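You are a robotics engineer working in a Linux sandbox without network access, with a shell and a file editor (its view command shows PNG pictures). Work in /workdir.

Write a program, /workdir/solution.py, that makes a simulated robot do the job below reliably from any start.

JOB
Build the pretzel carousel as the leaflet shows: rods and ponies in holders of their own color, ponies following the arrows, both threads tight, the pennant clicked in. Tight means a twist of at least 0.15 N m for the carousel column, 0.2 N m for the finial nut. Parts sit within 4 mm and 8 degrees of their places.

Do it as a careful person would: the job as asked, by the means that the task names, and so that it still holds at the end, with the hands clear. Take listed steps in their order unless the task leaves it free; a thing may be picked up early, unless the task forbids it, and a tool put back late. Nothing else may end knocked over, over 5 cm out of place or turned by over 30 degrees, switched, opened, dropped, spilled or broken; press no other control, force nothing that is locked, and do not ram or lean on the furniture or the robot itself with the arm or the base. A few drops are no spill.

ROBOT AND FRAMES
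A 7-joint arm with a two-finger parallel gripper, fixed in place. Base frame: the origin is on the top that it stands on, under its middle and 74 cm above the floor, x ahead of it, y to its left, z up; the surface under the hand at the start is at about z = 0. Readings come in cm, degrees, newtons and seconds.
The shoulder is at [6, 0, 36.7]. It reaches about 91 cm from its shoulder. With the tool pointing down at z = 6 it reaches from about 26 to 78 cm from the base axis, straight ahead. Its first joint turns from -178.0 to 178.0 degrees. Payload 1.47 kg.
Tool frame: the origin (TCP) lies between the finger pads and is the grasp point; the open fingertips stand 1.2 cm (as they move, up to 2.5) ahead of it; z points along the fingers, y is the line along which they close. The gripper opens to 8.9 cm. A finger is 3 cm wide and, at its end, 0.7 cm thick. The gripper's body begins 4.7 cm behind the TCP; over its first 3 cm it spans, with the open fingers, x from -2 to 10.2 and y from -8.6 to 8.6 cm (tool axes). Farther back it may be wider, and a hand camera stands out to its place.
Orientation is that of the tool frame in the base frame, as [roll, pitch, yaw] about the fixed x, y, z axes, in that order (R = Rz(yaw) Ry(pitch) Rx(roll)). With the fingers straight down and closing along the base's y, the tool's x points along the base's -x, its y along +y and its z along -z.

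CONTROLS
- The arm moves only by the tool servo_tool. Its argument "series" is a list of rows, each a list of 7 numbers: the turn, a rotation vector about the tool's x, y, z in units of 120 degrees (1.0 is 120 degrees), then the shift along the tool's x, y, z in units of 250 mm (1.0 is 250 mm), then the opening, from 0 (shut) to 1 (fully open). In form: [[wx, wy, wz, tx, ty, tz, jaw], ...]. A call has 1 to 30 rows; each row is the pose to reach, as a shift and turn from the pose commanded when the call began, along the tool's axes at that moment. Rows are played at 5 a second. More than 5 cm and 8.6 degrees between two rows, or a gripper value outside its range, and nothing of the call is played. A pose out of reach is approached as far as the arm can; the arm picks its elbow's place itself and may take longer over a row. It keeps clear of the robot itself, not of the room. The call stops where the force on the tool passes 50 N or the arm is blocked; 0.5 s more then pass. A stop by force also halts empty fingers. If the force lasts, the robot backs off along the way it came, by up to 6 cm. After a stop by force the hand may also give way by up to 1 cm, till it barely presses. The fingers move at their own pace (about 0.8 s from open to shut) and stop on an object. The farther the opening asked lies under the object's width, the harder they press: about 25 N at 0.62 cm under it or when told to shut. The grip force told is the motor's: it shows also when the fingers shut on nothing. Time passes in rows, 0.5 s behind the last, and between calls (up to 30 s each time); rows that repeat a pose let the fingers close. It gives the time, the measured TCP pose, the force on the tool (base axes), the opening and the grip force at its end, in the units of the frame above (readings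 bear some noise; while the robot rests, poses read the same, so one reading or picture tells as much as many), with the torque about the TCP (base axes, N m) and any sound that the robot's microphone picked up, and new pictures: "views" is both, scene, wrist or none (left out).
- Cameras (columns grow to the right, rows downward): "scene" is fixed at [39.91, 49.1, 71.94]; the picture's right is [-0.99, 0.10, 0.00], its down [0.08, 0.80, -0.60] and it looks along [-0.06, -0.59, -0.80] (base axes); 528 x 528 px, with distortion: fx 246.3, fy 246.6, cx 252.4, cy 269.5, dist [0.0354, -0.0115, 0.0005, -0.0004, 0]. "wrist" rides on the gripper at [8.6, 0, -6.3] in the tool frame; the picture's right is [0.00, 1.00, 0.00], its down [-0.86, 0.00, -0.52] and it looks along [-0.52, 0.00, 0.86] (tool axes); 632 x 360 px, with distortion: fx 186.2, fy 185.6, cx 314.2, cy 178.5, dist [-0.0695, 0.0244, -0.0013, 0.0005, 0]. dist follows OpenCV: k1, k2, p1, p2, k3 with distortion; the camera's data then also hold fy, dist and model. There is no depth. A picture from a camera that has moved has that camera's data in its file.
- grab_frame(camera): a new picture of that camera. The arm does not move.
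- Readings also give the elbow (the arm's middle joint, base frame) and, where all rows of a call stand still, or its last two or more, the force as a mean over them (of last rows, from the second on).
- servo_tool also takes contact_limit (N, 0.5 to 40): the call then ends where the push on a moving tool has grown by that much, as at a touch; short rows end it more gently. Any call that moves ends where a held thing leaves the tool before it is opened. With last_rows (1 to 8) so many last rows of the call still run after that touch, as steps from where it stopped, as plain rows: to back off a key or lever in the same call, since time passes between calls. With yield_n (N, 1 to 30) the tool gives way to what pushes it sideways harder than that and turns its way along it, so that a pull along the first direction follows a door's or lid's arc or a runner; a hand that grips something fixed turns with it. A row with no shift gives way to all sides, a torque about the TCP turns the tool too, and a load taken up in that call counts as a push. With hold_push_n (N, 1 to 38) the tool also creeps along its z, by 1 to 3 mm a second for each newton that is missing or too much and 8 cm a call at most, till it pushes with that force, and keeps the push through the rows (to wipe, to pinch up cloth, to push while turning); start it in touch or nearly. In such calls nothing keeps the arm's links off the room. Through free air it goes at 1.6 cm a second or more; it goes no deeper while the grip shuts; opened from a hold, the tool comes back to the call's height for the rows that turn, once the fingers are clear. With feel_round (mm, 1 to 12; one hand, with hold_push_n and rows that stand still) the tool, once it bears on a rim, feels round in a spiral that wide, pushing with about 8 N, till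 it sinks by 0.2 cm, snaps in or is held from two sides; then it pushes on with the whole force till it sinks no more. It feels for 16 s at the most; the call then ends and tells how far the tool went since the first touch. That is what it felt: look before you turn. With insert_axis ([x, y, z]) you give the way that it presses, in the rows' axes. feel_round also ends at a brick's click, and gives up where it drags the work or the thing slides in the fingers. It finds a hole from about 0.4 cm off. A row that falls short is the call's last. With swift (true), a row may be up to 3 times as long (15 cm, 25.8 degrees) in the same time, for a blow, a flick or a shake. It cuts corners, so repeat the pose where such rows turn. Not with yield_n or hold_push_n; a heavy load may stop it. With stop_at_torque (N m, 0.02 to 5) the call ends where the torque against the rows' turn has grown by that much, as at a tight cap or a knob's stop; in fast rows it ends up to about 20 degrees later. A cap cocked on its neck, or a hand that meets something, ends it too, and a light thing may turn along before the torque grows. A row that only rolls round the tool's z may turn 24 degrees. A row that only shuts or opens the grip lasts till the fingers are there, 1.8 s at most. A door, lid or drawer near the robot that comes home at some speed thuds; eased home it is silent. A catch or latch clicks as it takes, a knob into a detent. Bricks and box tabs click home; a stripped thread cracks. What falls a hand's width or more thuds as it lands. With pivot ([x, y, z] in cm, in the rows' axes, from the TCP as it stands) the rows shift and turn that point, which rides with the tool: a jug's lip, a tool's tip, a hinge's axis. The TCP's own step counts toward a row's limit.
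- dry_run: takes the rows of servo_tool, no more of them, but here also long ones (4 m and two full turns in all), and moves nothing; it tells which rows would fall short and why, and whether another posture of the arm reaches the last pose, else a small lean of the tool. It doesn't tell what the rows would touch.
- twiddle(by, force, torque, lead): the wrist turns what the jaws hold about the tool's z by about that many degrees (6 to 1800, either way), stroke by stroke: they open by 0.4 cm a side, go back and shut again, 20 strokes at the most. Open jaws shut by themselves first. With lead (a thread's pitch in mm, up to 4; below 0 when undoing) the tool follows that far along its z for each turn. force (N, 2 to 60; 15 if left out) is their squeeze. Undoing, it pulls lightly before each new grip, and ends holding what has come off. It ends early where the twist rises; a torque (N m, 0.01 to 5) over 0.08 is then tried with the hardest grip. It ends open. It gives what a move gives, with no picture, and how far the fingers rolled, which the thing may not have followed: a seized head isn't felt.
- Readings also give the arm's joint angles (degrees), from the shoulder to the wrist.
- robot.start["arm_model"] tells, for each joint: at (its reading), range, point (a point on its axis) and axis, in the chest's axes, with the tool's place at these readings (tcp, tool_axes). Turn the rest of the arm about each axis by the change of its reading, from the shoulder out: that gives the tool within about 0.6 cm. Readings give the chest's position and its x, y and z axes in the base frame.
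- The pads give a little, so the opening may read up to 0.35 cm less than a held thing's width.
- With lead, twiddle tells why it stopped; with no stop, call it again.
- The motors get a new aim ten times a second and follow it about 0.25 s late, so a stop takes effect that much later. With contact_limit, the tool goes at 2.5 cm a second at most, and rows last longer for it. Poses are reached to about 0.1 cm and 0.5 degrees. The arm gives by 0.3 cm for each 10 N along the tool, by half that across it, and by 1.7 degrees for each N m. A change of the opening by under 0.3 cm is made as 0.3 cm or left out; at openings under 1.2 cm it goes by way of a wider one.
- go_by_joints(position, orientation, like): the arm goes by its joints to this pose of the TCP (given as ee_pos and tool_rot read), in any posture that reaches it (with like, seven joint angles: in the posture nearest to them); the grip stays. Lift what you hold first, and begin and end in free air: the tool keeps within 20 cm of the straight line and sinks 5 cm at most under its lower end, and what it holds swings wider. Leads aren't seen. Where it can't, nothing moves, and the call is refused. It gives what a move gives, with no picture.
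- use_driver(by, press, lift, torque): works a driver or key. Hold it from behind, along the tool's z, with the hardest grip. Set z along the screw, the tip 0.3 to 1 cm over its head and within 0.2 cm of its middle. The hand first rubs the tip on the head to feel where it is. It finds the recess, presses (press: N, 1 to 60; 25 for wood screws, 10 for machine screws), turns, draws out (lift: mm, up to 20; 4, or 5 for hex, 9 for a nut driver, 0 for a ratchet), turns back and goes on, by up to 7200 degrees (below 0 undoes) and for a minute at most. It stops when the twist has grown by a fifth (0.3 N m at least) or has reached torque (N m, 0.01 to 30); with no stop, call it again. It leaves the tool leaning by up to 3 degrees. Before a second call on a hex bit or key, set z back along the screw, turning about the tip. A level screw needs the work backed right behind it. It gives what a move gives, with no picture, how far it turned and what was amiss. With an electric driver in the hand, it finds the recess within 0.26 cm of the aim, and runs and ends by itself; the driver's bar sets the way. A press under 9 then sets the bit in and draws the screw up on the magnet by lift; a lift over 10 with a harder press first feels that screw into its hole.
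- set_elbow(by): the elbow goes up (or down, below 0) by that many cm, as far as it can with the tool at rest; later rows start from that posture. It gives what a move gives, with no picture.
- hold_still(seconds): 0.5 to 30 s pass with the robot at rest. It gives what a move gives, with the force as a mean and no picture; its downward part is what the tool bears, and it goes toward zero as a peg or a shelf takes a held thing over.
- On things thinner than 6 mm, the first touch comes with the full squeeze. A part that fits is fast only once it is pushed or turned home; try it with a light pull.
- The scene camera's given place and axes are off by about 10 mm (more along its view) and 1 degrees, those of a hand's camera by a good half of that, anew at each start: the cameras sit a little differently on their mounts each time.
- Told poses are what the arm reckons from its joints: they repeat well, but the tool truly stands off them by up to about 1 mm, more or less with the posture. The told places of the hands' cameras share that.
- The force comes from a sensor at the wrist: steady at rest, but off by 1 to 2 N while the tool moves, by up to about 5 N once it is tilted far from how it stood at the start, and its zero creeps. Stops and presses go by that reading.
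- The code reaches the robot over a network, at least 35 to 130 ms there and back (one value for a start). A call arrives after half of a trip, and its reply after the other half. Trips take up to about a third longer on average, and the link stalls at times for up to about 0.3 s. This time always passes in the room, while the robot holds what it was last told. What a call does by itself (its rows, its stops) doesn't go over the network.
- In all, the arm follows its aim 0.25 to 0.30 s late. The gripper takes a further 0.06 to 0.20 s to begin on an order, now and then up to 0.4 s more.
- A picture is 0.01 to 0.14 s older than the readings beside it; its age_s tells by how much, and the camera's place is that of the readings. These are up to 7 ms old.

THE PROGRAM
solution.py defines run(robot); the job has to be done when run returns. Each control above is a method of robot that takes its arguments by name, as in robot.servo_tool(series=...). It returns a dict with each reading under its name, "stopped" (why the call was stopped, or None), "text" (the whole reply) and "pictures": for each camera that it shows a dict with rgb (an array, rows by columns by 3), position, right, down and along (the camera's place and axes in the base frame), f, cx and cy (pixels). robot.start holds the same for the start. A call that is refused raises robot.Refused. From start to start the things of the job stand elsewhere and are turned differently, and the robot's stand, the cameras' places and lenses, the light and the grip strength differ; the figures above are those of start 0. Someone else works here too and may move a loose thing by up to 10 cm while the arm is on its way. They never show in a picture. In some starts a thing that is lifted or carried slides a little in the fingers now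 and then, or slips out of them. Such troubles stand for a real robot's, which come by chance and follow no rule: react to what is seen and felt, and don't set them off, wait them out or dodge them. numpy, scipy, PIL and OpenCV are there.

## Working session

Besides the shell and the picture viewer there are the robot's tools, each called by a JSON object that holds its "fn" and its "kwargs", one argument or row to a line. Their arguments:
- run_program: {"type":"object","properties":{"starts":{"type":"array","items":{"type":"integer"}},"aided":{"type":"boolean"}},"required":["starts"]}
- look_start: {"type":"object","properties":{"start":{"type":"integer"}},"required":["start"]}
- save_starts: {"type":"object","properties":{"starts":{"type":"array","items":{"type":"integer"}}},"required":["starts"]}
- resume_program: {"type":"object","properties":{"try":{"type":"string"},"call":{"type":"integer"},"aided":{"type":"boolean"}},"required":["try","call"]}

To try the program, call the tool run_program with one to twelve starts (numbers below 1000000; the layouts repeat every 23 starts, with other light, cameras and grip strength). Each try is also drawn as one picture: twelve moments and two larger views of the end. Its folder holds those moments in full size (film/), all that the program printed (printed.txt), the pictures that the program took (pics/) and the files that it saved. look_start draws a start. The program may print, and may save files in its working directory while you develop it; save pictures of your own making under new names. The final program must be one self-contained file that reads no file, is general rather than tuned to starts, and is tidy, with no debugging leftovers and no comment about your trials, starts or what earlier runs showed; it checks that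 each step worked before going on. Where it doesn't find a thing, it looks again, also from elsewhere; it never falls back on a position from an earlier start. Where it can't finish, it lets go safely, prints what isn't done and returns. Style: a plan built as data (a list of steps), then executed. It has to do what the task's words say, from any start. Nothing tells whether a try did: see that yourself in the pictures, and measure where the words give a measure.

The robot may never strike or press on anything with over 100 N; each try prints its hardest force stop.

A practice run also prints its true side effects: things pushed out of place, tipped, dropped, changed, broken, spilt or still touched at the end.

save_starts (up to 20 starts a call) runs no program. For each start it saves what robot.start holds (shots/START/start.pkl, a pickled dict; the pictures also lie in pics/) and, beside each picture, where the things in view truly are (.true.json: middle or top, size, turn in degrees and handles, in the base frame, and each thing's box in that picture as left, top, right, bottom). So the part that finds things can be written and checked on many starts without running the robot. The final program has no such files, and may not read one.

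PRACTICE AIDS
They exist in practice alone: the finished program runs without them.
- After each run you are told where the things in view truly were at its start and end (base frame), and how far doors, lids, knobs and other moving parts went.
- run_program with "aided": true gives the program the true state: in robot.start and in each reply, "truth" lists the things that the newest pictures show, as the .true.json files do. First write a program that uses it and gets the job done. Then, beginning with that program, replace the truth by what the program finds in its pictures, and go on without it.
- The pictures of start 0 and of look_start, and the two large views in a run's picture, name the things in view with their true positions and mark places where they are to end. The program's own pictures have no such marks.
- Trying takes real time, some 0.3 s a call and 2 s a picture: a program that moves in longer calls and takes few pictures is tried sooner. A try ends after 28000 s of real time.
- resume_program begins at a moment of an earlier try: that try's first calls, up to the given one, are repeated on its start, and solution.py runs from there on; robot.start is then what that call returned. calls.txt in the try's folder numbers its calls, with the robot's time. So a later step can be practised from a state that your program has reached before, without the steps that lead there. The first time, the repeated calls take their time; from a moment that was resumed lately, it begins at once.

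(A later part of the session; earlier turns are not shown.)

```bash
cd /workdir; cat src/0_head* src/a_kin* src/b_solids* src/c_view* src/d_body*
```

```text
import collections
import contextlib
import functools
import itertools
import math

import cv2
import numpy as np
from scipy.sparse.csgraph import dijkstra
from scipy.spatial.transform import Rotation


class Trouble(Exception):
    """Something did not go as planned."""


class NoWay(Trouble):
    """The planner finds no grip or no route."""


class Missing(Trouble):
    def __init__(self, thing):
        super().__init__(f"the {thing} is not where it was")
        self.thing = thing


# ---------------------------------------------------------------- frames

UP = np.array([0.0, 0.0, 1.0])


def rot(axis, deg):
    """Rotation matrix about 'x', 'y' or 'z'."""
    c, s = math.cos(math.radians(deg)), math.sin(math.radians(deg))
    if axis == "x":
        return np.array([[1, 0, 0], [0, c, -s], [0, s, c]])
    if axis == "y":
        return np.array([[c, 0, s], [0, 1, 0], [-s, 0, c]])
    return np.array([[c, -s, 0], [s, c, 0], [0, 0, 1]])


def frame(p=(0, 0, 0), R=None):
    T = np.eye(4)
    T[:3, 3] = p
    if R is not None:
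        T[:3, :3] = R
    return T


def flat(x, y, yaw=0.0, z=0.0):
    """Frame of something that stands upright."""
    return frame((x, y, z), rot("z", yaw))


def inv(T):
    return frame(-T[:3, :3].T @ T[:3, 3], T[:3, :3].T)


def apply(T, P):
    return np.asarray(P, float) @ T[:3, :3].T + T[:3, 3]


def shifted(T, d):
    return frame(T[:3, 3] + d, T[:3, :3])


def heading(v):
    return math.degrees(math.atan2(v[1], v[0]))


def yaw_of(T):
    return heading(T[:3, 0])


def wrap(deg, period=360.0):
    return (deg + period / 2) % period - period / 2


def polar(r, deg, z=0.0):
    return np.array([r * math.cos(math.radians(deg)), r * math.sin(math.radians(deg)), z])


def norm(v):
    return float(np.linalg.norm(v))


def turn_between(A, B):
    """Angle between two frames, in degrees."""
    return math.degrees(math.acos(np.clip((np.trace(A[:3, :3].T @ B[:3, :3]) - 1) / 2, -1, 1)))


def twist(x):
    """Frame from a shift and a rotation vector in degrees."""
    return frame(x[:3], Rotation.from_rotvec(x[3:], degrees=True).as_matrix())


def untwist(T):
    return np.r_[T[:3, 3], Rotation.from_matrix(T[:3, :3]).as_rotvec(degrees=True)]


def hand_pose(p, side, lean=0.0):
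    """Tool frame at p. The camera stands toward the heading 'side'; lean > 0 tips the hand toward it."""
    return frame(p, rot("z", side) @ rot("y", lean) @ np.diag([1.0, -1.0, -1.0]))


# ---------------------------------------------------------------- kinematics

class Kinematics:
    """Batched forward and inverse kinematics from the robot's own arm model."""

    def __init__(self, start):
        model = start["arm_model"]
        chest = np.array(start["chest position"], float)
        self.limits = np.array(model["range"], float)
        self.axes = np.array(model["axis"], float)
        self.axes /= np.linalg.norm(self.axes, axis=1, keepdims=True)
        self.points = np.array(model["point"], float) + chest
        u, _, vt = np.linalg.svd(np.array(model["tool_axes"], float).T)
        self.tool = frame(np.array(model["tcp"], float) + chest, u @ vt)
        links = self.links(-np.array([model["at"]], float))[0]
        self.axes = np.einsum("jab,jb->ja", links[:, :3, :3], self.axes)
        self.points = np.einsum("jab,jb->ja", links[:, :3, :3], self.points) + links[:, :3, 3]
        self.tool = links[6] @ self.tool
        self.shoulder = self.points[0]

    def links(self, Q):
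        """Motion of each link from the posture with all joints at zero: (n, 7, 4, 4)."""
        a = np.radians(Q)[..., None, None]
        K = np.cross(np.eye(3)[None], self.axes[:, None, :])
        R = np.eye(3) + np.sin(a) * K + (1 - np.cos(a)) * (K @ K)
        T = np.zeros((len(Q), 7, 4, 4))
        T[..., :3, :3] = R
        T[..., :3, 3] = self.points - (R @ self.points[..., None])[..., 0]
        T[..., 3, 3] = 1
        for j in range(1, 7):
            T[:, j] = T[:, j - 1] @ T[:, j]
        return T

    def forward(self, Q):
        return self.links(np.atleast_2d(Q))[:, 6] @ self.tool

    def refine(self, Q, goals, rounds=14):
        """Newton steps toward the goals with the upper arm's roll (joint 3) held; gives postures and success."""
        Q = np.array(Q, float)
        free = [0, 1, 3, 4, 5, 6]
        error = np.zeros(len(Q))
        todo = np.arange(len(Q))
        for _ in range(rounds):
            L = self.links(Q[todo])
            T = L[:, 6] @ self.tool
            G = goals[todo]
            e = np.c_[G[:, :3, 3] - T[:, :3, 3],
                      20 * Rotation.from_matrix(G[:, :3, :3] @ T[:, :3, :3].transpose(0, 2, 1)).as_rotvec()]
            error[todo] = np.linalg.norm(e, axis=1)
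            left = error[todo] > 0.02
            if not left.any():
                break
            todo, L, T, e = todo[left], L[left], T[left], e[left]
            w = (L[..., :3, :3] @ self.axes[..., None])[..., 0]
            o = (L[..., :3, :3] @ self.points[..., None])[..., 0] + L[..., :3, 3]
            J = np.concatenate([np.cross(w, T[:, None, :3, 3] - o), 20 * w], axis=2)[:, free]
            step = np.linalg.solve(J @ J.transpose(0, 2, 1) + 0.5 * np.eye(6), J @ e[..., None])[..., 0]
            step *= np.minimum(1, 0.6 / (np.abs(step).max(axis=1, keepdims=True) + 1e-9))
            Q[np.ix_(todo, free)] += np.degrees(step)
        return Q, error < 0.05

    def solve(self, goals, roll=0.0, flip=0):
        """Postures with the elbow up that reach the goals; flip = 1 or -1 turns the wrist over."""
        goals = np.asarray(goals)
        d = goals[:, :3, 3] - 18 * goals[:, :3, 2] - self.shoulder
        Q = np.tile([0.0, 15.0, roll, 110.0, 150.0 * flip, -50.0 if flip else 55.0, 0.0], (len(goals), 1))
        Q[:, 0] = np.degrees(np.arctan2(d[:, 1], d[:, 0])) - roll
        M = self.forward(Q)[:, :3, :3].transpose(0, 2, 1) @ goals[:, :3, :3]
        Q[:, 6] = np.degrees(np.arctan2(M[:, 1, 0] - M[:, 0, 1], M[:, 0, 0] + M[:, 1, 1]))
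        Q, ok = self.refine(Q, goals, 25)
        Q[:, [0, 1, 4, 5, 6]] = wrap(Q[:, [0, 1, 4, 5, 6]])
        return Q, ok

    def slack(self, Q):
        """Degrees left to each joint's nearer limit."""
        return np.minimum(Q - self.limits[:, 0], self.limits[:, 1] - Q)


# ---------------------------------------------------------------- solids

class Blocks:
    """Boxes and cylinders, for distances and lines of sight. A size is (half x, half y, half z, radius)."""

    def __init__(self, poses=(), sizes=()):
        self.poses = np.array(poses, float).reshape(-1, 4, 4)
        self.sizes = np.array(sizes, float).reshape(-1, 4)

    def __add__(self, other):
        return Blocks(np.r_[self.poses, other.poses], np.r_[self.sizes, other.sizes])

    def moved(self, T):
        return Blocks(T @ self.poses, self.sizes)

    def local(self, P):
        return (P[None] - self.poses[:, None, :3, 3]) @ self.poses[:, :3, :3]

    def distances(self, P):
        """Signed distance from each block to each point."""
        q = np.abs(self.local(P)) - self.sizes[:, None, :3]
        side = (np.hypot(np.maximum(q[..., 0], 0), np.maximum(q[..., 1], 0))
                + np.minimum(np.maximum(q[..., 0], q[..., 1]), 0) - self.sizes[:, 3:])
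        return np.hypot(np.maximum(side, 0), np.maximum(q[..., 2], 0)) + np.minimum(np.maximum(side, q[..., 2]), 0)

    def nearest(self, P):
        """Distance from each of many points to the nearest block."""
        return functools.reduce(np.minimum, (Blocks(*block).distances(P)[0] for block in zip(self.poses, self.sizes)))

    def gap(self, balls, far=6.0):
        """Least distance to any of the balls (x, y, z, radius), told up to 'far'."""
        if not len(self.poses) or not len(balls):
            return far
        middle = balls[:, :3].mean(axis=0)
        spread = (np.linalg.norm(balls[:, :3] - middle, axis=1) + balls[:, 3]).max()
        near = self.distances(middle[None])[:, 0] < spread + far
        if not near.any():
            return far
        return min(far, float((Blocks(self.poses[near], self.sizes[near]).distances(balls[:, :3]) - balls[:, 3]).min()))

    def balls(self):
        """Balls that fill the blocks well enough to keep them off other things."""
        balls = []
        for T, (hx, hy, hz, radius) in zip(self.poses, self.sizes):
            r = max(0.35, min(hx + radius, hy + radius, hz))
            pitch = 1.2 * max(r, 0.8)
            xs, ys, zs = (np.linspace(-1, 1, math.ceil(2 * max(h - r, 0) / pitch) + 1) * max(h - r, 0) for h in (hx, hy, hz))
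            plan = [(x, y, 0) for x in xs for y in ys]
            for rho in np.arange(radius - r, 0.1, -2.5 * pitch):
                plan += list(ring(rho, 0, math.ceil(2 * np.pi * rho / pitch)))
            balls += [(*apply(T, p + z * UP), r) for p in plan for z in zs]
        return np.array(balls)

    def hides(self, eye, P, grow=0.0):
        """Which points lie behind a block, seen from the eye."""
        if not len(self.poses):
            return np.zeros(len(P), bool)
        o = self.local(eye[None])
        d = self.local(P) - o
        d = np.where(np.abs(d) < 1e-9, 1e-9, d)
        radius = self.sizes[:, 3:]
        half = np.maximum(self.sizes[:, None, :3] + np.c_[radius, radius, 0 * radius][:, None] + grow, 0.01)
        t0, t1 = (-half - o) / d, (half - o) / d
        enter, leave = np.minimum(t0, t1).max(axis=2), np.maximum(t0, t1).min(axis=2)
        a = (d[..., :2] ** 2).sum(axis=2)
        b = (d[..., :2] * o[..., :2]).sum(axis=2)
        root = b * b - a * ((o[..., :2] ** 2).sum(axis=2) - (radius + grow) ** 2)
        reach = np.sqrt(np.maximum(root, 0))
        enter = np.where(radius > 0, np.maximum(enter, (-b - reach) / a), enter)
        leave = np.where(radius > 0, np.minimum(leave, (-b + reach) / a), leave)
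        return ((enter < leave) & (enter < 1) & (leave > 0)).any(axis=0)


def box(x0, x1, y0, y1, z0, z1, T=np.eye(4)):
    return Blocks([T @ frame(((x0 + x1) / 2, (y0 + y1) / 2, (z0 + z1) / 2))],
                  [(abs(x1 - x0) / 2, abs(y1 - y0) / 2, abs(z1 - z0) / 2, 0)])


def cylinder(r, z0, z1, T=np.eye(4)):
    return Blocks([T @ frame((0, 0, (z0 + z1) / 2))], [(0, 0, abs(z1 - z0) / 2, r)])


def rectangle(hx, hy):
    return [(-hx, -hy), (hx, -hy), (hx, hy), (-hx, hy)]


def ring(r, z, count, first=0.0):
    return np.array([polar(r, first + 360 * k / count, z) for k in range(count)])


def spaced(a, b, pitch, trim=0.0):
    """Evenly spread points between a and b, away from both ends."""
    a, b = np.asarray(a, float), np.asarray(b, float)
    length = norm(b - a)
    n = max(1, round((length - 2 * trim) / pitch))
    return a + np.outer((trim + (np.arange(n) + 0.5) / n * max(length - 2 * trim, 0)) / max(length, 2 * trim), b - a)


class Lathe:
    """A turned shape. Its profile (r, z) runs with the material on its left, so from the bottom up on the outside."""

    def __init__(self, profile, T=np.eye(4), pitch=0.3):
        self.T, self.pitch = T, pitch
        self.profile = np.array(profile, float)
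        d = np.diff(self.profile, axis=0)
        self.normals = np.c_[d[:, 1], -d[:, 0]] / np.linalg.norm(d, axis=1, keepdims=True)

    def outline(self, eye):
        """Rows of (point, tangent, outward direction) where the shape's outline is seen from the eye."""
        rows = [np.zeros((0, 9))]
        for (r, z), n0, n1 in zip(self.profile[1:-1], self.normals[:-1], self.normals[1:]):
            if n0[0] * n1[1] - n0[1] * n1[0] < 0.05:
                continue
            a = np.linspace(0, 2 * np.pi, max(12, round(2 * np.pi * r / self.pitch)), endpoint=False)
            out = np.c_[np.cos(a), np.sin(a), 0 * a]
            P = r * out + z * UP
            N0, N1 = n0[0] * out + n0[1] * UP, n1[0] * out + n1[1] * UP
            seen = ((eye - P) * N0).sum(axis=1) * ((eye - P) * N1).sum(axis=1) < 0
            rows.append(np.c_[P, np.cross(UP, out), N0 + N1][seen])
        for a, b, n in zip(self.profile[:-1], self.profile[1:], self.normals):
            cosine = (n @ a - n[1] * eye[2]) / max(n[0] * math.hypot(eye[0], eye[1]), 1e-9)
            if n[0] > 0.1 and abs(cosine) < 1 and norm(b - a) > 0.3:
                for sign in (-1, 1):
                    out = polar(1, heading(eye) + sign * math.degrees(math.acos(cosine)))
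                    A, B = a[0] * out + a[1] * UP, b[0] * out + b[1] * UP
                    P = spaced(A, B, self.pitch, 0.08)
                    rows.append(np.c_[P, np.tile(np.r_[B - A, n[0] * out + n[1] * UP], (len(P), 1))])
        return np.concatenate(rows)


class Prism:
    """A polygon (counter-clockwise; clockwise for a hole) drawn out from z0 to z1. With z0 == z1 it is paint."""

    def __init__(self, polygon, z0, z1, T=np.eye(4), pitch=0.3, faces=(1,)):
        self.T = T
        corners = np.c_[np.array(polygon, float), np.zeros(len(polygon))]
        self.paint = z0 == z1
        rows = []
        for a, b in zip(corners, np.roll(corners, -1, axis=0)):
            side = np.cross(b - a, UP) / norm(b - a)
            for face in faces if norm(b - a) > 0.25 else ():
                P = spaced(a, b, pitch, 0.1) + (z1 if face > 0 else z0) * UP
                rows.append(np.c_[P, np.tile(np.r_[b - a, side, face * UP], (len(P), 1))])
        self.rows = np.concatenate(rows)

    def outline(self, eye):
        P, along, side, cap = np.split(self.rows, 4, axis=1)
        sees_side, sees_cap = ((eye - P) * side).sum(axis=1) > 0, ((eye - P) * cap).sum(axis=1) > 0
        if self.paint:
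            return np.c_[P, along, side][sees_cap]
        return np.c_[P, along, side + cap][sees_side != sees_cap]


# ---------------------------------------------------------------- pictures

ROD_COLOURS = ("pink", "white")
PONY_COLOURS = ("blue", "yellow", "purple")

# Relative to the table top: the two ends of a stretch in (greenness, blueness), and bounds of lightness.
COLOURS = {"table": ((0.0, 0.02), (-0.015, -0.05), -9, 9),
           "white": ((-0.11, -0.08), (-0.16, -0.21), -0.15, 9),
           "pink": ((-0.27, -0.2), (-0.48, -0.33), -0.5, 9),
           "brown": ((-0.15, -0.25), (-0.17, -0.47), -9, -0.25),
           "wood": ((-0.05, -0.3), (-0.05, -0.43), -0.7, 9),
           "yellow": ((0.02, -0.43), (0.32, -0.85), -9, 9),
           "blue": ((-0.11, 0.04), (-0.07, 0.2), -9, 9),
           "purple": ((-0.3, -0.08), (-0.48, -0.04), -9, 9),
           "green": ((0.12, 0.03), (0.45, 0.35), -9, 9),
           "dark": ((-0.13, -0.1), (-0.15, -0.15), -9, -0.7)}
MIXED = {"candy": ROD_COLOURS, "paint": PONY_COLOURS, "brass": ("yellow",)}


def likenesses(tone):
    """From 0 to 1 for each named colour: how well tones, taken relative to the table's, agree with it."""
    apart = {}
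    for colour, (a, b, darkest, lightest) in COLOURS.items():
        d, stretch = tone[..., :2] - np.float32(a), np.float32(b) - np.float32(a)
        d -= np.clip(d @ stretch / (stretch @ stretch), 0, 1)[..., None] * stretch
        beyond = np.maximum(0, np.maximum(darkest - tone[..., 2], tone[..., 2] - lightest))
        apart[colour] = (d[..., 0] ** 2 + d[..., 1] ** 2) / 0.045 ** 2 + (beyond / 0.12) ** 2
    nearest = np.min(list(apart.values()), axis=0)
    likeness = {colour: np.exp(0.44 * nearest - 0.5 * d) for colour, d in apart.items()}
    return likeness | {name: np.max([likeness[c] for c in colours], axis=0) for name, colours in MIXED.items()}


def tones(rgb):
    """Greenness, blueness and lightness, as logarithms."""
    r, g, b = np.moveaxis(np.log(rgb + 4), -1, 0)
    return np.stack([g - (r + b) / 2, (b - r) / 2, (r + g + b) / 3], axis=-1)


def is_teal(tone):
    return (tone[..., 0] > 0.06) & (tone[..., 0] < 0.25) & (tone[..., 1] > 0) & (tone[..., 1] < 0.3)


class View:
    """One picture with its camera, and the blocks of the gripper and its load that stand in it."""

    def __init__(self, picture, mount=np.eye(4), gripper=Blocks(), load=Blocks(), teal_before=(0.13, 0.11, 4.85)):
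        self.rgb = np.asarray(picture["rgb"])
        u, _, vt = np.linalg.svd(np.array([picture["right"], picture["down"], picture["along"]], float).T)
        self.told = frame(picture["position"], u @ vt)
        self.T = self.told @ mount
        self.focal = np.array([picture["f"], picture.get("fy", picture["f"])], float)
        self.centre = np.array([picture["cx"], picture["cy"]], float)
        self.dist = np.array(picture.get("dist", np.zeros(5)), float)
        self.gripper, self.hand = gripper, gripper + load
        self.smooth = cv2.GaussianBlur(np.float32(self.rgb), (0, 0), 0.6)
        tone = tones(self.smooth)
        teal = is_teal(tone)
        self.teal = np.median(tone[teal], axis=0) if teal.mean() > 0.05 else teal_before
        self.tone = (tone - self.teal).astype(np.float32)

    @property
    def eye(self):
        return self.T[:3, 3]

    def colours(self):
        return {colour: np.uint8(255 * likeness) for colour, likeness in likenesses(self.tone).items()}

    def likeness(self, colour):
        return self.colours[colour] / np.float32(255)

    def project(self, P, T=None):
        """Pixels of the points; far outside the picture for what lies behind or beside the camera."""
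        q = apply(inv(self.T if T is None else T), P)
        depth = np.maximum(q[..., 2], 1e-3)
        x, y = np.clip(q[..., 0] / depth, -2.4, 2.4), np.clip(q[..., 1] / depth, -1.6, 1.6)
        k1, k2, p1, p2, k3 = self.dist[:5]
        r2 = x * x + y * y
        gain = 1 + r2 * (k1 + r2 * (k2 + r2 * k3))
        uv = np.stack([x * gain + 2 * p1 * x * y + p2 * (r2 + 2 * x * x),
                       y * gain + p1 * (r2 + 2 * y * y) + 2 * p2 * x * y], axis=-1) * self.focal + self.centre
        return np.where(((q[..., 2] > 1e-3) & (np.abs(x) < 2.4) & (np.abs(y) < 1.6))[..., None], uv, -1e3)

    def inside(self, uv, border=3):
        rows, columns = self.rgb.shape[:2]
        return ((uv >= border) & (uv < np.array([columns, rows]) - 1 - border)).all(axis=-1)

    def rays(self, uv):
        camera = np.array([[self.focal[0], 0, self.centre[0]], [0, self.focal[1], self.centre[1]], [0, 0, 1]])
        n = cv2.undistortPointsIter(np.asarray(uv, float).reshape(-1, 1, 2), camera, self.dist, None, None,
                                    (cv2.TERM_CRITERIA_COUNT, 20, 0)).reshape(-1, 2)
        return np.c_[n, np.ones(len(n))] @ self.T[:3, :3].T


def sample(image, uv):
    """Values of an image at the pixels uv (any shape), interpolated."""
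    flat_uv = uv.reshape(-1, 2).astype(np.float32)
    n = len(flat_uv)
    padded = np.zeros((n // 1000 + 1, 1000, 2), np.float32)
    padded.reshape(-1, 2)[:n] = flat_uv
    out = cv2.remap(image, padded, None, cv2.INTER_LINEAR, borderMode=cv2.BORDER_REPLICATE)
    return out.reshape((-1,) + image.shape[2:])[:n].reshape(uv.shape[:-1] + image.shape[2:])


# ---------------------------------------------------------------- the robot's body

FULL_OPENING = 8.9
CAMERA_PLACE = np.array([8.6, 0.0, -6.3])
CAMERA_LOOK = np.array([-0.5155, 0.0, 0.8569])

# Tubes round the links with all joints at zero: link, one end, other end, radius.
ARM_TUBES = [(0, (6, -1.5, 37), (6, 0, 28), 5.6),
             (1, (6, 8.5, 37), (6, 8.5, 49), 5.2), (1, (6, 8.5, 49), (6, -1.5, 49), 5.2),
             (2, (6, 0, 55), (11.3, 0, 66), 5.0), (2, (11.3, 3, 66), (11.3, -3, 66), 5.0),
             (3, (11.3, -6.5, 66), (3.5, -6.5, 75), 4.6), (3, (3.5, -6.5, 75), (3.5, 2.5, 75), 4.8),
             (4, (3.5, 0, 81), (3.5, 1, 88), 4.8), (4, (3.5, 1, 88), (3.5, 4, 100.3), 4.2),
             (5, (3.5, -1, 100.3), (-4.1, 0, 99), 4.4), (5, (-4.1, 0, 100), (-4.1, 0, 108), 4.2)]

# The robot's stand: plate, pedestal, the arm's foot and the camera pole.
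STAND = (box(-14.5, 14.5, -13.5, 23.5, 7.5, 10.2) + cylinder(11.0, 0, 8) + cylinder(6.4, 10, 12, flat(6, 0))
         + cylinder(5.2, 12, 26, flat(6, 0)) + box(-5, 2, -3.5, 3.5, 10, 18) + cylinder(4.0, 10, 200, flat(-10, 19)))


def tip_reach(width):
    """How far the fingertips stand ahead of the TCP at this opening."""
    return math.sqrt(5.5 ** 2 - (width / 2 - 0.9) ** 2) - 2.99


def string(a, b, radius, pitch):
    """Balls from a to b."""
    a, b = np.asarray(a, float), np.asarray(b, float)
    P = np.linspace(a, b, max(2, math.ceil(norm(b - a) / pitch) + 1))
    return np.c_[P, np.full(len(P), radius)]


def moved_balls(T, balls):
    return np.c_[apply(T, balls[:, :3]), balls[:, 3]]


def knuckle(width):
    """Where a finger is hinged, and the elbow of the link that carries it (y, z in the tool frame)."""
    hinge = np.array([width / 2 + 2.6, tip_reach(width) - 6.1])
    root = np.array([3.5, -9.1])
    along = (hinge - root) / 5.5
    return hinge, root + 4.5 * along + 2.15 * np.array([along[1], -along[0]]), root


@functools.lru_cache(maxsize=None)
def finger_balls(width):
    tip, inner = tip_reach(width), width / 2
    balls = [string((x, inner + 0.35, tip - 0.35), (x, inner + 0.35, tip - 3.6), 0.35, 0.6)
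             for x in (-1.15, -0.4, 0.4, 1.15)]
    balls += [string((x, inner + 0.85, tip - 1.5), (x, inner + 1.1, tip - 3.8), 0.55, 0.7) for x in (-0.6, 0.6)]
    balls = np.concatenate(balls)
    return np.r_[balls, balls * (1, -1, 1, 1)]


@functools.lru_cache(maxsize=None)
def palm_balls(width):
    """The gripper without its finger pads, with the camera."""
    hinge, elbow, root = knuckle(width)
    balls = [string((0, *hinge), (0, *elbow), 0.85, 0.9), string((0, *elbow), (0, *root), 0.85, 0.9)]
    for x in (-0.65, 0.65):
        balls += [string((x, width / 2 + 1.3, hinge[1] + 1.8), (x, *hinge), 0.8, 0.9),
                  string((x, width / 2 + 1.1, hinge[1] + 1.5), (x, 2.0, -7.0), 0.7, 1.0)]
    balls += [string((x, 0.5, -5.6), (x, 4.3, -5.6), 0.95, 1.0) for x in (-1.35, 0, 1.35)]
    balls += [string((x, 0.8, z), (x, y, z), r, 1.6) for side in (-1, 1)
              for x, y, z, r in ((0.9 * side, 3.7, -7.4, 1.7), (1.0 * side, 3.2, -10, 2.2), (1.0 * side, 2.2, -13, 2.8))]
    balls += [string((-4.4, y, -9.3), (-4.4, y, -11.5), 1.5, 1.1) for y in (0.7, 2.0)]
    balls = np.concatenate(balls)
    camera = np.r_[[[9.5, 0, -8.2, 2.5]], string((8, 0, -9.6), (3.5, 0, -13.2), 1.0, 1.2)]
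    return np.r_[balls, balls * (1, -1, 1, 1), camera]


def hand_blocks(width):
    """What of the gripper stands in its own camera's picture (tool frame)."""
    tip = tip_reach(width)
    hinge, elbow, _ = knuckle(width)
    blocks = box(-2.4, 2.4, -5.4, 5.4, -15, -4.6)
    for s in (-1, 1):
        blocks += box(-1.5, 1.5, s * width / 2, s * (width / 2 + 0.8), tip - 1.2, tip)
        blocks += box(-1.5, 1.5, s * width / 2, s * (width / 2 + 1.5), tip - 4.0, tip - 0.9)
        blocks += box(-1.5, 1.5, s * min(width / 2, 1.2), s * (elbow[0] + 0.8), -9, hinge[1] + 1.4)
        blocks += box(-1.5, 1.5, s * width / 2, s * (hinge[0] + 0.4), hinge[1], tip - 3.6)
    return blocks


ARM_BALLS = np.concatenate([string(a, b, r, 3.5) for _, a, b, r in ARM_TUBES])
ARM_LINKS = np.concatenate([[link] * len(string(a, b, r, 3.5)) for link, a, b, r in ARM_TUBES])


def arm_centres(links):
    """Centres of the balls round the arm, given the link motions of one posture or of many."""
    L = links[..., ARM_LINKS, :, :]
    return (L[..., :3, :3] @ ARM_BALLS[:, :3, None])[..., 0] + L[..., :3, 3]
```

```bash
cd /workdir; cat src/e_table* src/f_shapes* src/g_fit*
```

```text
# ---------------------------------------------------------------- the table and the room

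TALLEST = 28.0


def grid(xs, ys, z=0.0):
    return np.stack(np.meshgrid(xs, ys, [z], indexing="ij"), axis=-1)[:, :, 0]


class Table:
    """The teal top as a rectangle, x along its length. Its ends count as walls, its far side as a full bench."""

    def __init__(self, views):
        cells = grid(np.arange(-130.0, 131), np.arange(-130.0, 131))
        teal, seen = np.zeros((2,) + cells.shape[:2], np.uint8)
        for view in views:
            uv = view.project(cells)
            shown = view.inside(uv) & (np.linalg.norm(cells - view.eye, axis=-1) < 3 * view.eye[2])
            teal |= shown & is_teal(sample(tones(cv2.GaussianBlur(view.smooth, (0, 0), 1.0)), uv))
            seen |= shown
        count, labels, stats, _ = cv2.connectedComponentsWithStats(cv2.morphologyEx(teal, cv2.MORPH_OPEN, None))
        if count < 2 or stats[1:, 4].max() < 1500:
            raise Trouble("the table top is not in view")
        main = 1 + np.argmax(stats[1:, 4])
        away = cv2.distanceTransform((labels != main).astype(np.uint8), cv2.DIST_L2, 3)
        top = np.isin(labels, [k for k in range(1, count) if stats[k, 4] > 60 and away[labels == k].min() < 25])
        rim = top & (cv2.erode(top.astype(np.uint8), None) == 0)
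        true_edge = cv2.erode(seen, None, iterations=2)[rim] > 0

        def support(yaw):
            q = (cells[rim] @ rot("z", yaw))[:, :2]
            return np.exp(-(np.minimum(q - q.min(axis=0), q.max(axis=0) - q).min(axis=1)[true_edge] / 2) ** 2).sum()

        yaw = max(np.arange(0, 90, 0.5), key=support)
        extent = np.ptp(cells[rim] @ rot("z", yaw), axis=0)
        yaw += 90 * (extent[1] > extent[0])
        q = cells[rim] @ rot("z", yaw)
        self.T = frame(rot("z", yaw) @ (q.min(axis=0) + q.max(axis=0)) / 2, rot("z", yaw))
        self.half = np.ptp(q, axis=0)[:2] / 2
        x, y = self.half
        self.top = box(-x, x, -y, y, -10, 0, self.T)
        self.unexplored = box(-x, x, -y, y, 0, TALLEST, self.T)
        far = -np.sign(inv(self.T)[1, 3])
        self.room = STAND + box(-x, x, far * y, far * (y + 80), -10, TALLEST, self.T)
        for s in (-1, 1):
            self.room += box(s * x, s * (x + 80), -200, 200, -10, 200, self.T)

    def inset(self, P):
        """How far points lie inside the table's edges."""
        return (self.half - np.abs(apply(inv(self.T), P)[..., :2])).min(axis=-1)


# ---------------------------------------------------------------- the kit's shapes (cm, z up from each part's foot)

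ROUND = tuple(range(0, 360, 15))
LEANS = (-45, -30, -15, 0, 15, 30, 45)
EDGEWISE = frame(R=rot("x", 90))

# 'swivel' is the yaw by which the shutting fingers turn the thing.
Grip = collections.namedtuple("Grip", "pose width opening cost swivel", defaults=(0.0, 0.0))
Rest = collections.namedtuple("Rest", "pose grips")


def pinches(point, width, sides, leans=LEANS, best=0, cost=0.0, short=0.0):
    """Grips round a vertical through the point, with the fingers' lowest corner at the point's height."""
    grips = []
    for side, lean in itertools.product(sides, leans):
        corner = 1.2 * np.clip(lean / 35, -1, 1)
        offset = polar(short * np.sign(lean), side, (1.5 - abs(corner)) * abs(math.sin(math.radians(lean))))
        pose = hand_pose(point + offset, side, lean) @ frame((-corner, 0, -tip_reach(width)))
        grips.append(Grip(pose, width, round(width + 1.2, 1), cost + (abs(lean - best) / 30) ** 2))
    return grips


def rest(grips, pose=np.eye(4)):
    """A way to lie on the table; the grips are given as it lies there."""
    return Rest(pose, [grip._replace(pose=inv(pose) @ grip.pose) for grip in grips])


def on_its_side(height, tilt=90.0):
    return frame((0, 0, height), rot("y", tilt))


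class Shape:
    """solids give the outline, blocks the bulk, spots the colours; turns are the yaws that leave it the same.
    The jaws are asked to shut by 'squeeze' under its width: a little for what is brittle."""

    def __init__(self, solids, blocks, spots, turns=(0,), rests=None, squeeze=FULL_OPENING):
        self.solids, self.blocks, self.turns, self.squeeze = solids, blocks, turns, squeeze
        self.spots = [(colour, np.array(P, float)) for colour, P in spots]
        self.rests = rests or {"upright": rest([])}
        self.balls = blocks.balls()


def stack(*tiers):
    return sum((cylinder(*tier) for tier in tiers), Blocks())


def on_axis(*heights):
    return [(0, 0, z) for z in heights]


BASE_TOP = 2.6
SLOTS = [flat(0, 0, 60 * k) @ flat(7.44, 0, 90, BASE_TOP) for k in range(6)]
CUPS = [flat(0, 0, 60 * k + 30) @ flat(4.01, 0, 0, BASE_TOP) for k in range(6)]
ARROWS = [flat(0, 0, 60 * k + 30) @ flat(7.85, 0, 90, BASE_TOP) for k in range(6)]
SLOT_RIM = [(x, y, 1.2) for x in (-0.9, 0, 0.9) for y in (-0.55, 0.55)]
CUP_RIM = ring(0.9, 1.6, 6)

BASE = Shape(
    [Lathe([(9.2, 0), (9.2, BASE_TOP), (0, BASE_TOP)], pitch=0.8)]
    + [Prism(outline, 0, 1.2, T) for T in SLOTS for outline in (rectangle(1.41, 0.75), rectangle(1.05, 0.39)[::-1])]
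    + [Lathe([(1.075, 0), (1.075, 1.62), (0.8, 1.62), (0.55, 0)], T) for T in CUPS],
    stack((9.2, 0, BASE_TOP), (0.4, BASE_TOP, 3.9))
    + sum((box(-1.41, 1.41, -0.75, 0.75, 0, 1.2, T) for T in SLOTS), Blocks())
    + sum((cylinder(1.075, 0, 1.62, T) for T in CUPS), Blocks()),
    [("brown", np.r_[ring(1.8, BASE_TOP, 6), ring(6.3, BASE_TOP, 6, 30), ring(8.5, BASE_TOP, 12, 15)]),
     ("paint", np.concatenate([apply(T, SLOT_RIM[::5]) for T in SLOTS])),
     ("candy", np.concatenate([apply(T, CUP_RIM[::3]) for T in CUPS]))],
    turns=range(0, 360, 60),
    rests={"upright": rest(pinches((0, 0, 2.8), 0.8, ROUND))})

COLUMN = Shape(
    [Lathe([(0, 0), (1.47, 0), (1.47, 1.6), (1.12, 1.6), (1.12, 7.8), (0.8, 7.8), (0.8, 14), (0.39, 14),
            (0.39, 17.1), (0, 17.1)])],
    stack((1.47, 0, 1.6), (1.12, 1.6, 7.8), (0.8, 7.8, 14), (0.39, 14, 17.1)),
    [("brass", [(0, y, 0.8) for y in (-0.8, 0, 0.8)]), ("candy", [(0, y, z) for y in (-0.6, 0.6) for z in (2.5, 4, 5.5, 7)]),
     ("white", on_axis(9, 10.5, 12, 13.3))],
    turns=ROUND,
    rests={"lying": rest([grip for along, width, cost in ((6, 2.2, 0), (3.6, 2.2, 1), (9.5, 1.6, 2))
                          for grip in pinches((along, 0, 0.25), width, (0, 180), cost=cost)], on_its_side(1.47, 93)),
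           "upright": rest(pinches((0, 0, 11.3), 1.6, ROUND) + pinches((0, 0, 5.2), 2.2, ROUND, (-45, 45), cost=0.5))})

GUIDE_HOLES = ring(4, 0, 6, 30)

GUIDE = Shape(
    [Lathe([(0.85, 0), (5.5, 0), (5.5, 0.5), (1.39, 0.5), (1.39, 2), (0.85, 2), (0.85, 0)])]
    + [Lathe([(2, 0.5), (0.95, 0.5), (0.95, 0), (2, 0)], frame(p)) for p in GUIDE_HOLES],
    stack((5.5, 0, 0.5), (1.39, 0.5, 2)),
    [("brass", np.r_[ring(2.2, 0.5, 6), ring(4.4, 0.5, 6), ring(4.9, 0.5, 12, 15)]), ("table", GUIDE_HOLES)],
    turns=range(0, 360, 60),
    rests={"upright": rest(pinches((0, 0, 0.7), 2.7, ROUND, (-45, -36, -25, 25, 36, 45), best=-10))})

ROD = Shape(
    [Lathe([(0, 0), (0.55, 0), (0.55, 3.0), (0.72, 3.3), (0.72, 11.7)], pitch=0.5),
     Lathe([polar(0.72, a)[:2] + (0, 11.68) for a in (-15, 10, 30, 50, 70, 90)], pitch=0.15)],
    stack((0.55, 0, 3.2), (0.72, 3.2, 11.85), (0.45, 11.85, 12.25)),
    [("own", on_axis(4.5, 6.5, 8.5, 10, 11.5))],
    turns=ROUND,
    rests={"upright": rest(pinches((0, 0, 10.3), 1.4, ROUND, best=8)),
           "lying": rest(pinches((10.5, 0, 0.15), 1.4, (0, 180)), on_its_side(0.72))},
    squeeze=0.38)

PONY_PROFILE = [
    (-2.3, 3.15), (-2.1, 3.7), (-1.87, 3.65), (-1.88, 2.9), (-2.17, 2.2), (-2.2, 1.55), (-1.87, 1.55), (-1.75, 2.2),
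    (-1.15, 2.85), (1.1, 2.85), (1.42, 2.15), (1.32, 1.55), (1.6, 1.55), (1.85, 2.15), (1.62, 2.85), (2.15, 2.85),
    (2.45, 2.35), (2.65, 2.4), (2.45, 3.1), (1.72, 3.55), (1.8, 4.7), (2.3, 4.5), (2.6, 4.6), (2.6, 4.85), (1.9, 5.7),
    (1.8, 6.05), (1.5, 5.75), (0.95, 5.45), (0.35, 4.45), (-0.8, 4.33), (-1.3, 4.35), (-1.6, 4.15), (-2.15, 4.2),
    (-2.6, 3.7), (-2.65, 2.85)]

PONY = Shape(
    [Prism(PONY_PROFILE, -0.4, 0.4, EDGEWISE, faces=(1, -1))],
    box(-1.0, 1.0, -0.35, 0.35, 0, 1.1) + box(-0.35, 0.35, -0.35, 0.35, 1.1, 2.85) + box(-2.6, 2.6, -0.4, 0.4, 2.85, 4.2)
    + box(0.8, 2.3, -0.4, 0.4, 4.2, 5.6) + cylinder(0.2, 4.2, 6.0),
    [("own", [(-1.4, 0, 3.6), (0.8, 0, 3.5), (1.25, 0, 4.2), (1.5, 0, 5.1)])],
    rests={"upright": rest(pinches((0, 0, 1.9), 5.3, (90, 270), LEANS + (-38, -22, 22, 38))
                           + pinches((0, 0, 1.9), 5.3, (90, 270), (-45, -38, 30, 38), cost=2.0, short=0.6)
                           + pinches((-0.2, 0, 2.9), 0.8, (0, 180), cost=1.0)),
           "on its left": rest(pinches((0, 3.3, 0.12), 5.3, (90, 270)), frame((0, 0, 0.4), rot("x", -90))),
           "on its right": rest(pinches((0, -3.3, 0.12), 5.3, (90, 270)), frame((0, 0, 0.4), rot("x", 90)))},
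    squeeze=0.45)

CANOPY = Shape(
    [Lathe([(9.1, 0), (9.2, 0), (9.2, 1.6), (4.8, 3.9), (1.28, 4.6), (1.28, 5.8), (0.45, 5.8), (0.45, 4.6)], pitch=0.4)],
    stack((9.2, 0, 1.6), (8.2, 1.6, 2.5), (6.5, 2.5, 3.4), (4.8, 3.4, 4.1), (2.6, 4.1, 4.55), (1.28, 4.55, 5.8)),
    [("candy", np.r_[ring(3.2, 4.2, 7), ring(6, 3.3, 11)]), ("candy", ring(8.3, 2.1, 17)), ("pink", ring(7, 2.8, 21)),
     ("brass", ring(0.8, 5.8, 4))],
    turns=ROUND,
    rests={"upright": rest(pinches((0, 0, 4.72), 2.55, ROUND, best=-10))})

NUT = Shape(
    [Lathe([(0, 0), (1.38, 0), (1.38, 1.37), (0.8, 1.75), (0.8, 2.7), (0.46, 2.7), (0.3, 2.4)], pitch=0.2)],
    stack((1.38, 0, 1.4), (0.8, 1.4, 2.7)),
    [("brass", ring(0.85, 1.2, 6))],
    turns=ROUND,
    rests={"upright": rest(pinches((0, 0, 0.2), 2.7, ROUND))})

PENNANT = Shape(
    [Lathe([(0, 0), (0.3, 0), (0.3, 4.5), (0, 4.5)], pitch=0.2),
     Prism([(0.3, 2.2), (3.6, 3.2), (0.3, 4.25)], -0.05, 0.05, EDGEWISE, 0.2, (1, -1))],
    cylinder(0.3, 0, 4.5) + box(0.3, 1.8, -0.05, 0.05, 2.5, 3.95) + box(1.8, 3.2, -0.05, 0.05, 2.9, 3.55),
    [("green", [(1.0, 0, 3.2), (1.8, 0, 3.2)])],
    rests={"upright": rest([grip._replace(opening=opening, swivel=swivel)
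                            for swivel, opening in ((0, 2.2), (35, 3.4), (-35, 3.4), (55, 4.6), (-55, 4.6))
                            for grip in pinches((0, 0, 2.0), 0.6, (swivel, swivel + 180), cost=abs(swivel) / 12)])})

PENNANT_PUSHES = [grip._replace(opening=0) for grip in pinches((0, 0, 4.9), 0, ROUND, (-15, 0, 15))]

SOCKETS = [flat(0, 7.6 - 3.8 * k, 0, 1.2) for k in range(6)]
PENNANT_SOCKET = flat(0, 11.8, 0, 1.27)
PENNANT_SAG = frame(R=rot("y", 7))

RACK = Shape(
    [Prism([(-2.4, -13.25), (2.4, -13.25), (2.4, 13.75), (-2.4, 13.75)], 0, 1.2, pitch=0.6, faces=(1, -1))],
    box(-2.4, 2.4, -13.25, 13.75, 0, 1.2) + cylinder(0.7, 1.2, 2.3, flat(0, 11.8))
    + sum((cylinder(1.05, 0, 1.8, T) for T in SOCKETS), Blocks()),
    [("wood", [(x, y, 1.2) for x in (-1.7, 1.7) for y in np.linspace(-12.3, 12.8, 9)]),
     ("wood", [(-1.3, 12.8, 1.2), (0, 13.1, 1.2), (1.3, 12.8, 1.2)])])

STALLS = [flat(x, y, 0, 1.0) for x in (-4.3, 4.3) for y in (-6, 0, 6)]

TRAY = Shape(
    [Prism(rectangle(7.8, 8.5), 0, 1.0, pitch=0.6, faces=(1, -1))],
    box(-7.8, 7.8, -8.5, 8.5, 0, 1.0) + sum((box(-1.45, 1.45, -0.8, 0.8, 0, 1.1, T) for T in STALLS), Blocks()),
    [("wood", [(x, y, 1) for x in (-7, -3.5, 0, 3.5, 7) for y in (-7.7, -3, 3, 7.7)])],
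    turns=(0, 180))

PEG_BLOCK = Shape(
    [Prism(rectangle(3.2, 3.2), 0, 1.2, faces=(1, -1))],
    box(-3.2, 3.2, -3.2, 3.2, 0, 1.2) + cylinder(0.4, 1.2, 2.4),
    [("wood", [(x, y, 1.2) for x in (-2.4, 0, 2.4) for y in (-2.4, 0, 2.4) if x or y])],
    turns=range(0, 360, 90))

SHEET = frame(R=rot("x", 61))

LEAFLET = Shape(
    [Prism([(-21, 0), (21, 0), (21, 30.4), (-21, 30.4)], -0.1, 0, SHEET, 1.5, (1, -1))],
    box(-21, 21, 0, 30.4, -0.6, 0, SHEET) + box(-21, 21, 1, 19.3, 0, 0.5) + box(-14, 14, 0, 24, -8, 0, SHEET),
    [("white", apply(SHEET, [(x, y, 0) for x in np.linspace(-20, 20, 9) for y in rows])) for rows in ((1.2,), (9, 18, 28))]
    + [("white", apply(SHEET, [(x, y, 0) for y in (1.2, 4, 7)])) for x in (-20, 20)]
    + [("table", [(x, -1.2, 0) for x in np.linspace(-20, 20, 9)]), ("inside", [(-12, 15, 0), (12, 15, 0)])])


# ---------------------------------------------------------------- things and where they sit

# A place for a thing: 'turns' are the yaws that fit as well, 'lift' is how far above it the thing is free,
# 'depth' how far it goes in below the last rim that could hold it up, 'spins' whether the hand turns round there,
# 'guide' a loose plate that it passes on the way in.
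Seat = collections.namedtuple("Seat", "host pose turns lift depth spins rest guide",
                              defaults=(ROUND, 1.0, 1.2, False, "upright", None))


class Thing:
    """Something on the table. Its pose is kept relative to its host, so it follows whatever it stands in."""

    def __init__(self, name, shape, colour=None, berths=()):
        self.name, self.shape, self.colour, self.berths = name, shape, colour, berths
        self.host, self.local, self.seat, self.guests, self.marks = None, np.eye(4), None, [], []
        self.rest = next(iter(shape.rests))

    def __str__(self):
        return f"{self.colour} {self.name}" if self.colour else self.name

    @property
    def T(self):
        return self.host.T @ self.local if self.host else self.local

    @property
    def held(self):
        return self.host.held if isinstance(self.host, Thing) else self.host is not None

    def put(self, local, host=None, rest="upright", seat=None):
        if self.host:
            self.host.guests.remove(self)
        if host:
            host.guests.append(self)
        self.host, self.local, self.rest, self.seat = host, local, rest, seat
        return self

    def settle(self, seat, turn=0.0):
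        return self.put(seat.pose @ flat(0, 0, turn), seat.host, seat.rest, seat)

    def root(self):
        return self.host.root() if isinstance(self.host, Thing) else self

    def family(self):
        return [self] + [member for guest in self.guests for member in guest.family()]

    def blocks(self):
        return self.shape.blocks.moved(self.T)


def bulk(things):
    return sum((thing.blocks() for thing in things), Blocks())


def seat_pose(seat, turn=0.0):
    return (seat.host.T if seat.host else np.eye(4)) @ seat.pose @ flat(0, 0, turn)


class Scene:
    """The table and the things on it, as last seen."""

    def __init__(self, table):
        self.table, self.things, self.explored = table, [], False

    def others(self, things=()):
        return [thing for thing in self.things if thing not in things and not thing.held]

    def obstacles(self, without=()):
        return self.table.room + self.table.top + (bulk(self.others(without)) if self.explored else self.table.unexplored)

    def spots(self, thing, shoulder, rest="upright"):
        """Seats on the bare table: roomy ones at a handy distance from the arm first."""
        P = apply(self.table.T, grid(*(np.arange(-h, h, 2.0) for h in self.table.half)).reshape(-1, 3))
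        balls = moved_balls(thing.shape.rests[rest].pose, thing.shape.balls)
        middle = (balls.min(axis=0) + balls.max(axis=0))[:2] / 2
        size = (np.linalg.norm(balls[:, :2] - middle, axis=1) + balls[:, 3]).max()
        blocks = self.table.room + bulk(self.others(thing.family()))
        foot, waist, head = (blocks.nearest(P + z * UP) for z in (1, 8, 20))
        foot = np.minimum(foot, waist) - size
        cost = (((np.linalg.norm((P - shoulder)[:, :2], axis=1) - 44) / 12) ** 2 + 4 * np.maximum(0, 1 - head / 26)
                + 1.5 * np.maximum(0, 1 - foot / 8) + np.linalg.norm(P - thing.T[:3, 3], axis=1) / 50)
        cost[(foot < 1.5) | (self.table.inset(P) < size + 3)] = np.inf
        while np.isfinite(cost.min()):
            p = P[np.argmin(cost)]
            cost[np.linalg.norm(P - p, axis=1) < 8] = np.inf
            if rest == "upright":
                yield Seat(None, flat(*p[:2], yaw_of(thing.T)))
                continue
            for yaw in heading(p - shoulder) + np.array([70, -70]):
                yield Seat(None, flat(*p[:2], yaw) @ flat(*-middle) @ thing.shape.rests[rest].pose, (0,), rest=rest)


# ---------------------------------------------------------------- fitting outlines to pictures

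def seen_outline(things, view, hiders):
    """Points on the things' outlines that the view should show, their pixels and the outline's normals there."""
    rows = []
    for thing in things:
        for solid in thing.shape.solids:
            W = thing.T @ solid.T
            r = solid.outline(apply(inv(W), view.eye))
            rows.append(np.c_[apply(W, r[:, :3]), r[:, 3:6] @ W[:3, :3].T, r[:, 6:] @ W[:3, :3].T])
    rows = np.concatenate(rows)
    rows = rows[view.inside(view.project(rows[:, :3]), 5)]
    for blocks, grow in ((bulk(things), -0.06), (hiders, 0.1), (view.gripper if things[0].held else view.hand, 0.15)):
        rows = rows[~blocks.hides(view.eye, rows[:, :3], grow)]
    P, along = rows[:, :3], rows[:, 3:6] / np.linalg.norm(rows[:, 3:6], axis=1, keepdims=True)
    uv = view.project(P)
    tangent = view.project(P + 0.01 * along) - uv
    normal = tangent[:, ::-1] * (-1, 1) / (np.linalg.norm(tangent, axis=1, keepdims=True) + 1e-12)
    outward = ((view.project(P + 0.01 * rows[:, 6:]) - uv) * normal).sum(axis=1, keepdims=True)
    return P, uv, normal * np.sign(outward)


def edge_offsets(view, uv, normal, radius):
    """Pixels along each normal to the nearest clear edge, or nan. A wide search heeds only where the table begins."""
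    steps = np.arange(-radius - 1, radius + 1.01, 0.25)
    line = sample(view.likeness("table") if radius > 6 else view.smooth, uv[:, None] + normal[:, None] * steps[:, None])
    change, steps = line[:, 8:] - line[:, :-8], steps[4:-4]
    contrast = 50 * change if radius > 6 else np.linalg.norm(change, axis=2)
    peaks = np.zeros(contrast.shape, bool)
    peaks[:, 2:-2] = (contrast[:, 2:-2] >= contrast[:, 1:-3]) & (contrast[:, 2:-2] > contrast[:, 3:-1])
    k = np.clip(np.argmax(peaks * contrast * np.exp(-0.5 * (steps / radius) ** 2), axis=1), 2, len(steps) - 3)
    i = np.arange(len(k))
    a, b, c = contrast[i, k - 2], contrast[i, k], contrast[i, k + 2]
    offset = steps[k] + 0.5 * np.clip(0.5 * (a - c) / np.minimum(a - 2 * b + c, -1e-6), -1, 1)
    return np.where(peaks[i, k] & (b > 14), offset, np.nan)


class Fit:
    """A thing whose pose is to be fitted: 'spread' tells how far it may be off along and about the base axes."""

    def __init__(self, thing, scene, spread):
        self.thing, self.spread = thing, np.maximum(spread, 1e-4)
        self.members = [member for member in thing.family() if norm((member.T - thing.T)[:2, 3]) < 0.5]
        self.hiders = STAND + bulk(scene.others(self.members))
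        self.about, self.before = frame(thing.T[:3, 3]), thing.T
        self.count, self.match = 0, 0.0

    def set(self, x):
        T = self.about @ twist(x) @ inv(self.about) @ self.before
        self.thing.local = inv(self.thing.host.T) @ T if self.thing.host else T


def slopes(T, P, pull):
    """Change of the pixel offsets with a shift (cm) and a turn (degrees) in the frame T."""
    pull = pull @ T[:3, :3]
    return np.c_[pull, np.cross(apply(inv(T), P), pull) * math.pi / 180]


def adjust(fits, views, radii=(5, 3, 2, 1.5), mount=None):
    """Moves the things till their outlines lie on the pictures' edges; with 'mount' also the camera on its bracket."""
    spread = np.concatenate([fit.spread for fit in fits] + [np.full(6, 1e-4 if mount is None else 0.7)])
    x = np.zeros(len(spread))
    for radius in radii:
        A, b, owner = [], [], []
        for (k, fit), view in itertools.product(enumerate(fits), views):
            P, uv, normal = seen_outline(fit.members, view, fit.hiders)
            pull = np.stack([((view.project(P + 0.01 * e) - uv) * normal).sum(axis=1) * 100 for e in np.eye(3)], axis=1)
            J = np.zeros((len(P), len(x)))
            J[:, 6 * k:6 * k + 6], J[:, -6:] = slopes(fit.about @ twist(x[6 * k:6 * k + 6]), P, pull), -slopes(view.T, P, pull)
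            A.append(J)
            b.append(edge_offsets(view, uv, normal, radius))
            owner.append(np.full(len(P), k))
        A, b, owner = np.concatenate(A), np.concatenate(b), np.concatenate(owner)
        found, b, step = np.isfinite(b), np.nan_to_num(b), np.zeros(len(x))
        for scale in np.maximum(0.35, 0.6 * radius * 0.7 ** np.arange(10)):
            weight = 2 * found / (1 + ((b - A @ step) / scale / 1.5) ** 2) ** 2
            step = np.linalg.solve((A.T * weight) @ A + np.diag(spread ** -2), (A.T * weight) @ b - x / spread ** 2)
        close = found & (np.abs(b - A @ step) < 0.8)
        x += step
        for k, fit in enumerate(fits):
            fit.set(x[6 * k:6 * k + 6])
            fit.count = int((owner == k).sum())
            fit.match = close[owner == k].sum() / max(fit.count, 1)
        for view in views if mount is not None else ():
            view.T = view.told @ mount @ twist(x[-6:])
    return None if mount is None else mount @ twist(x[-6:])
```

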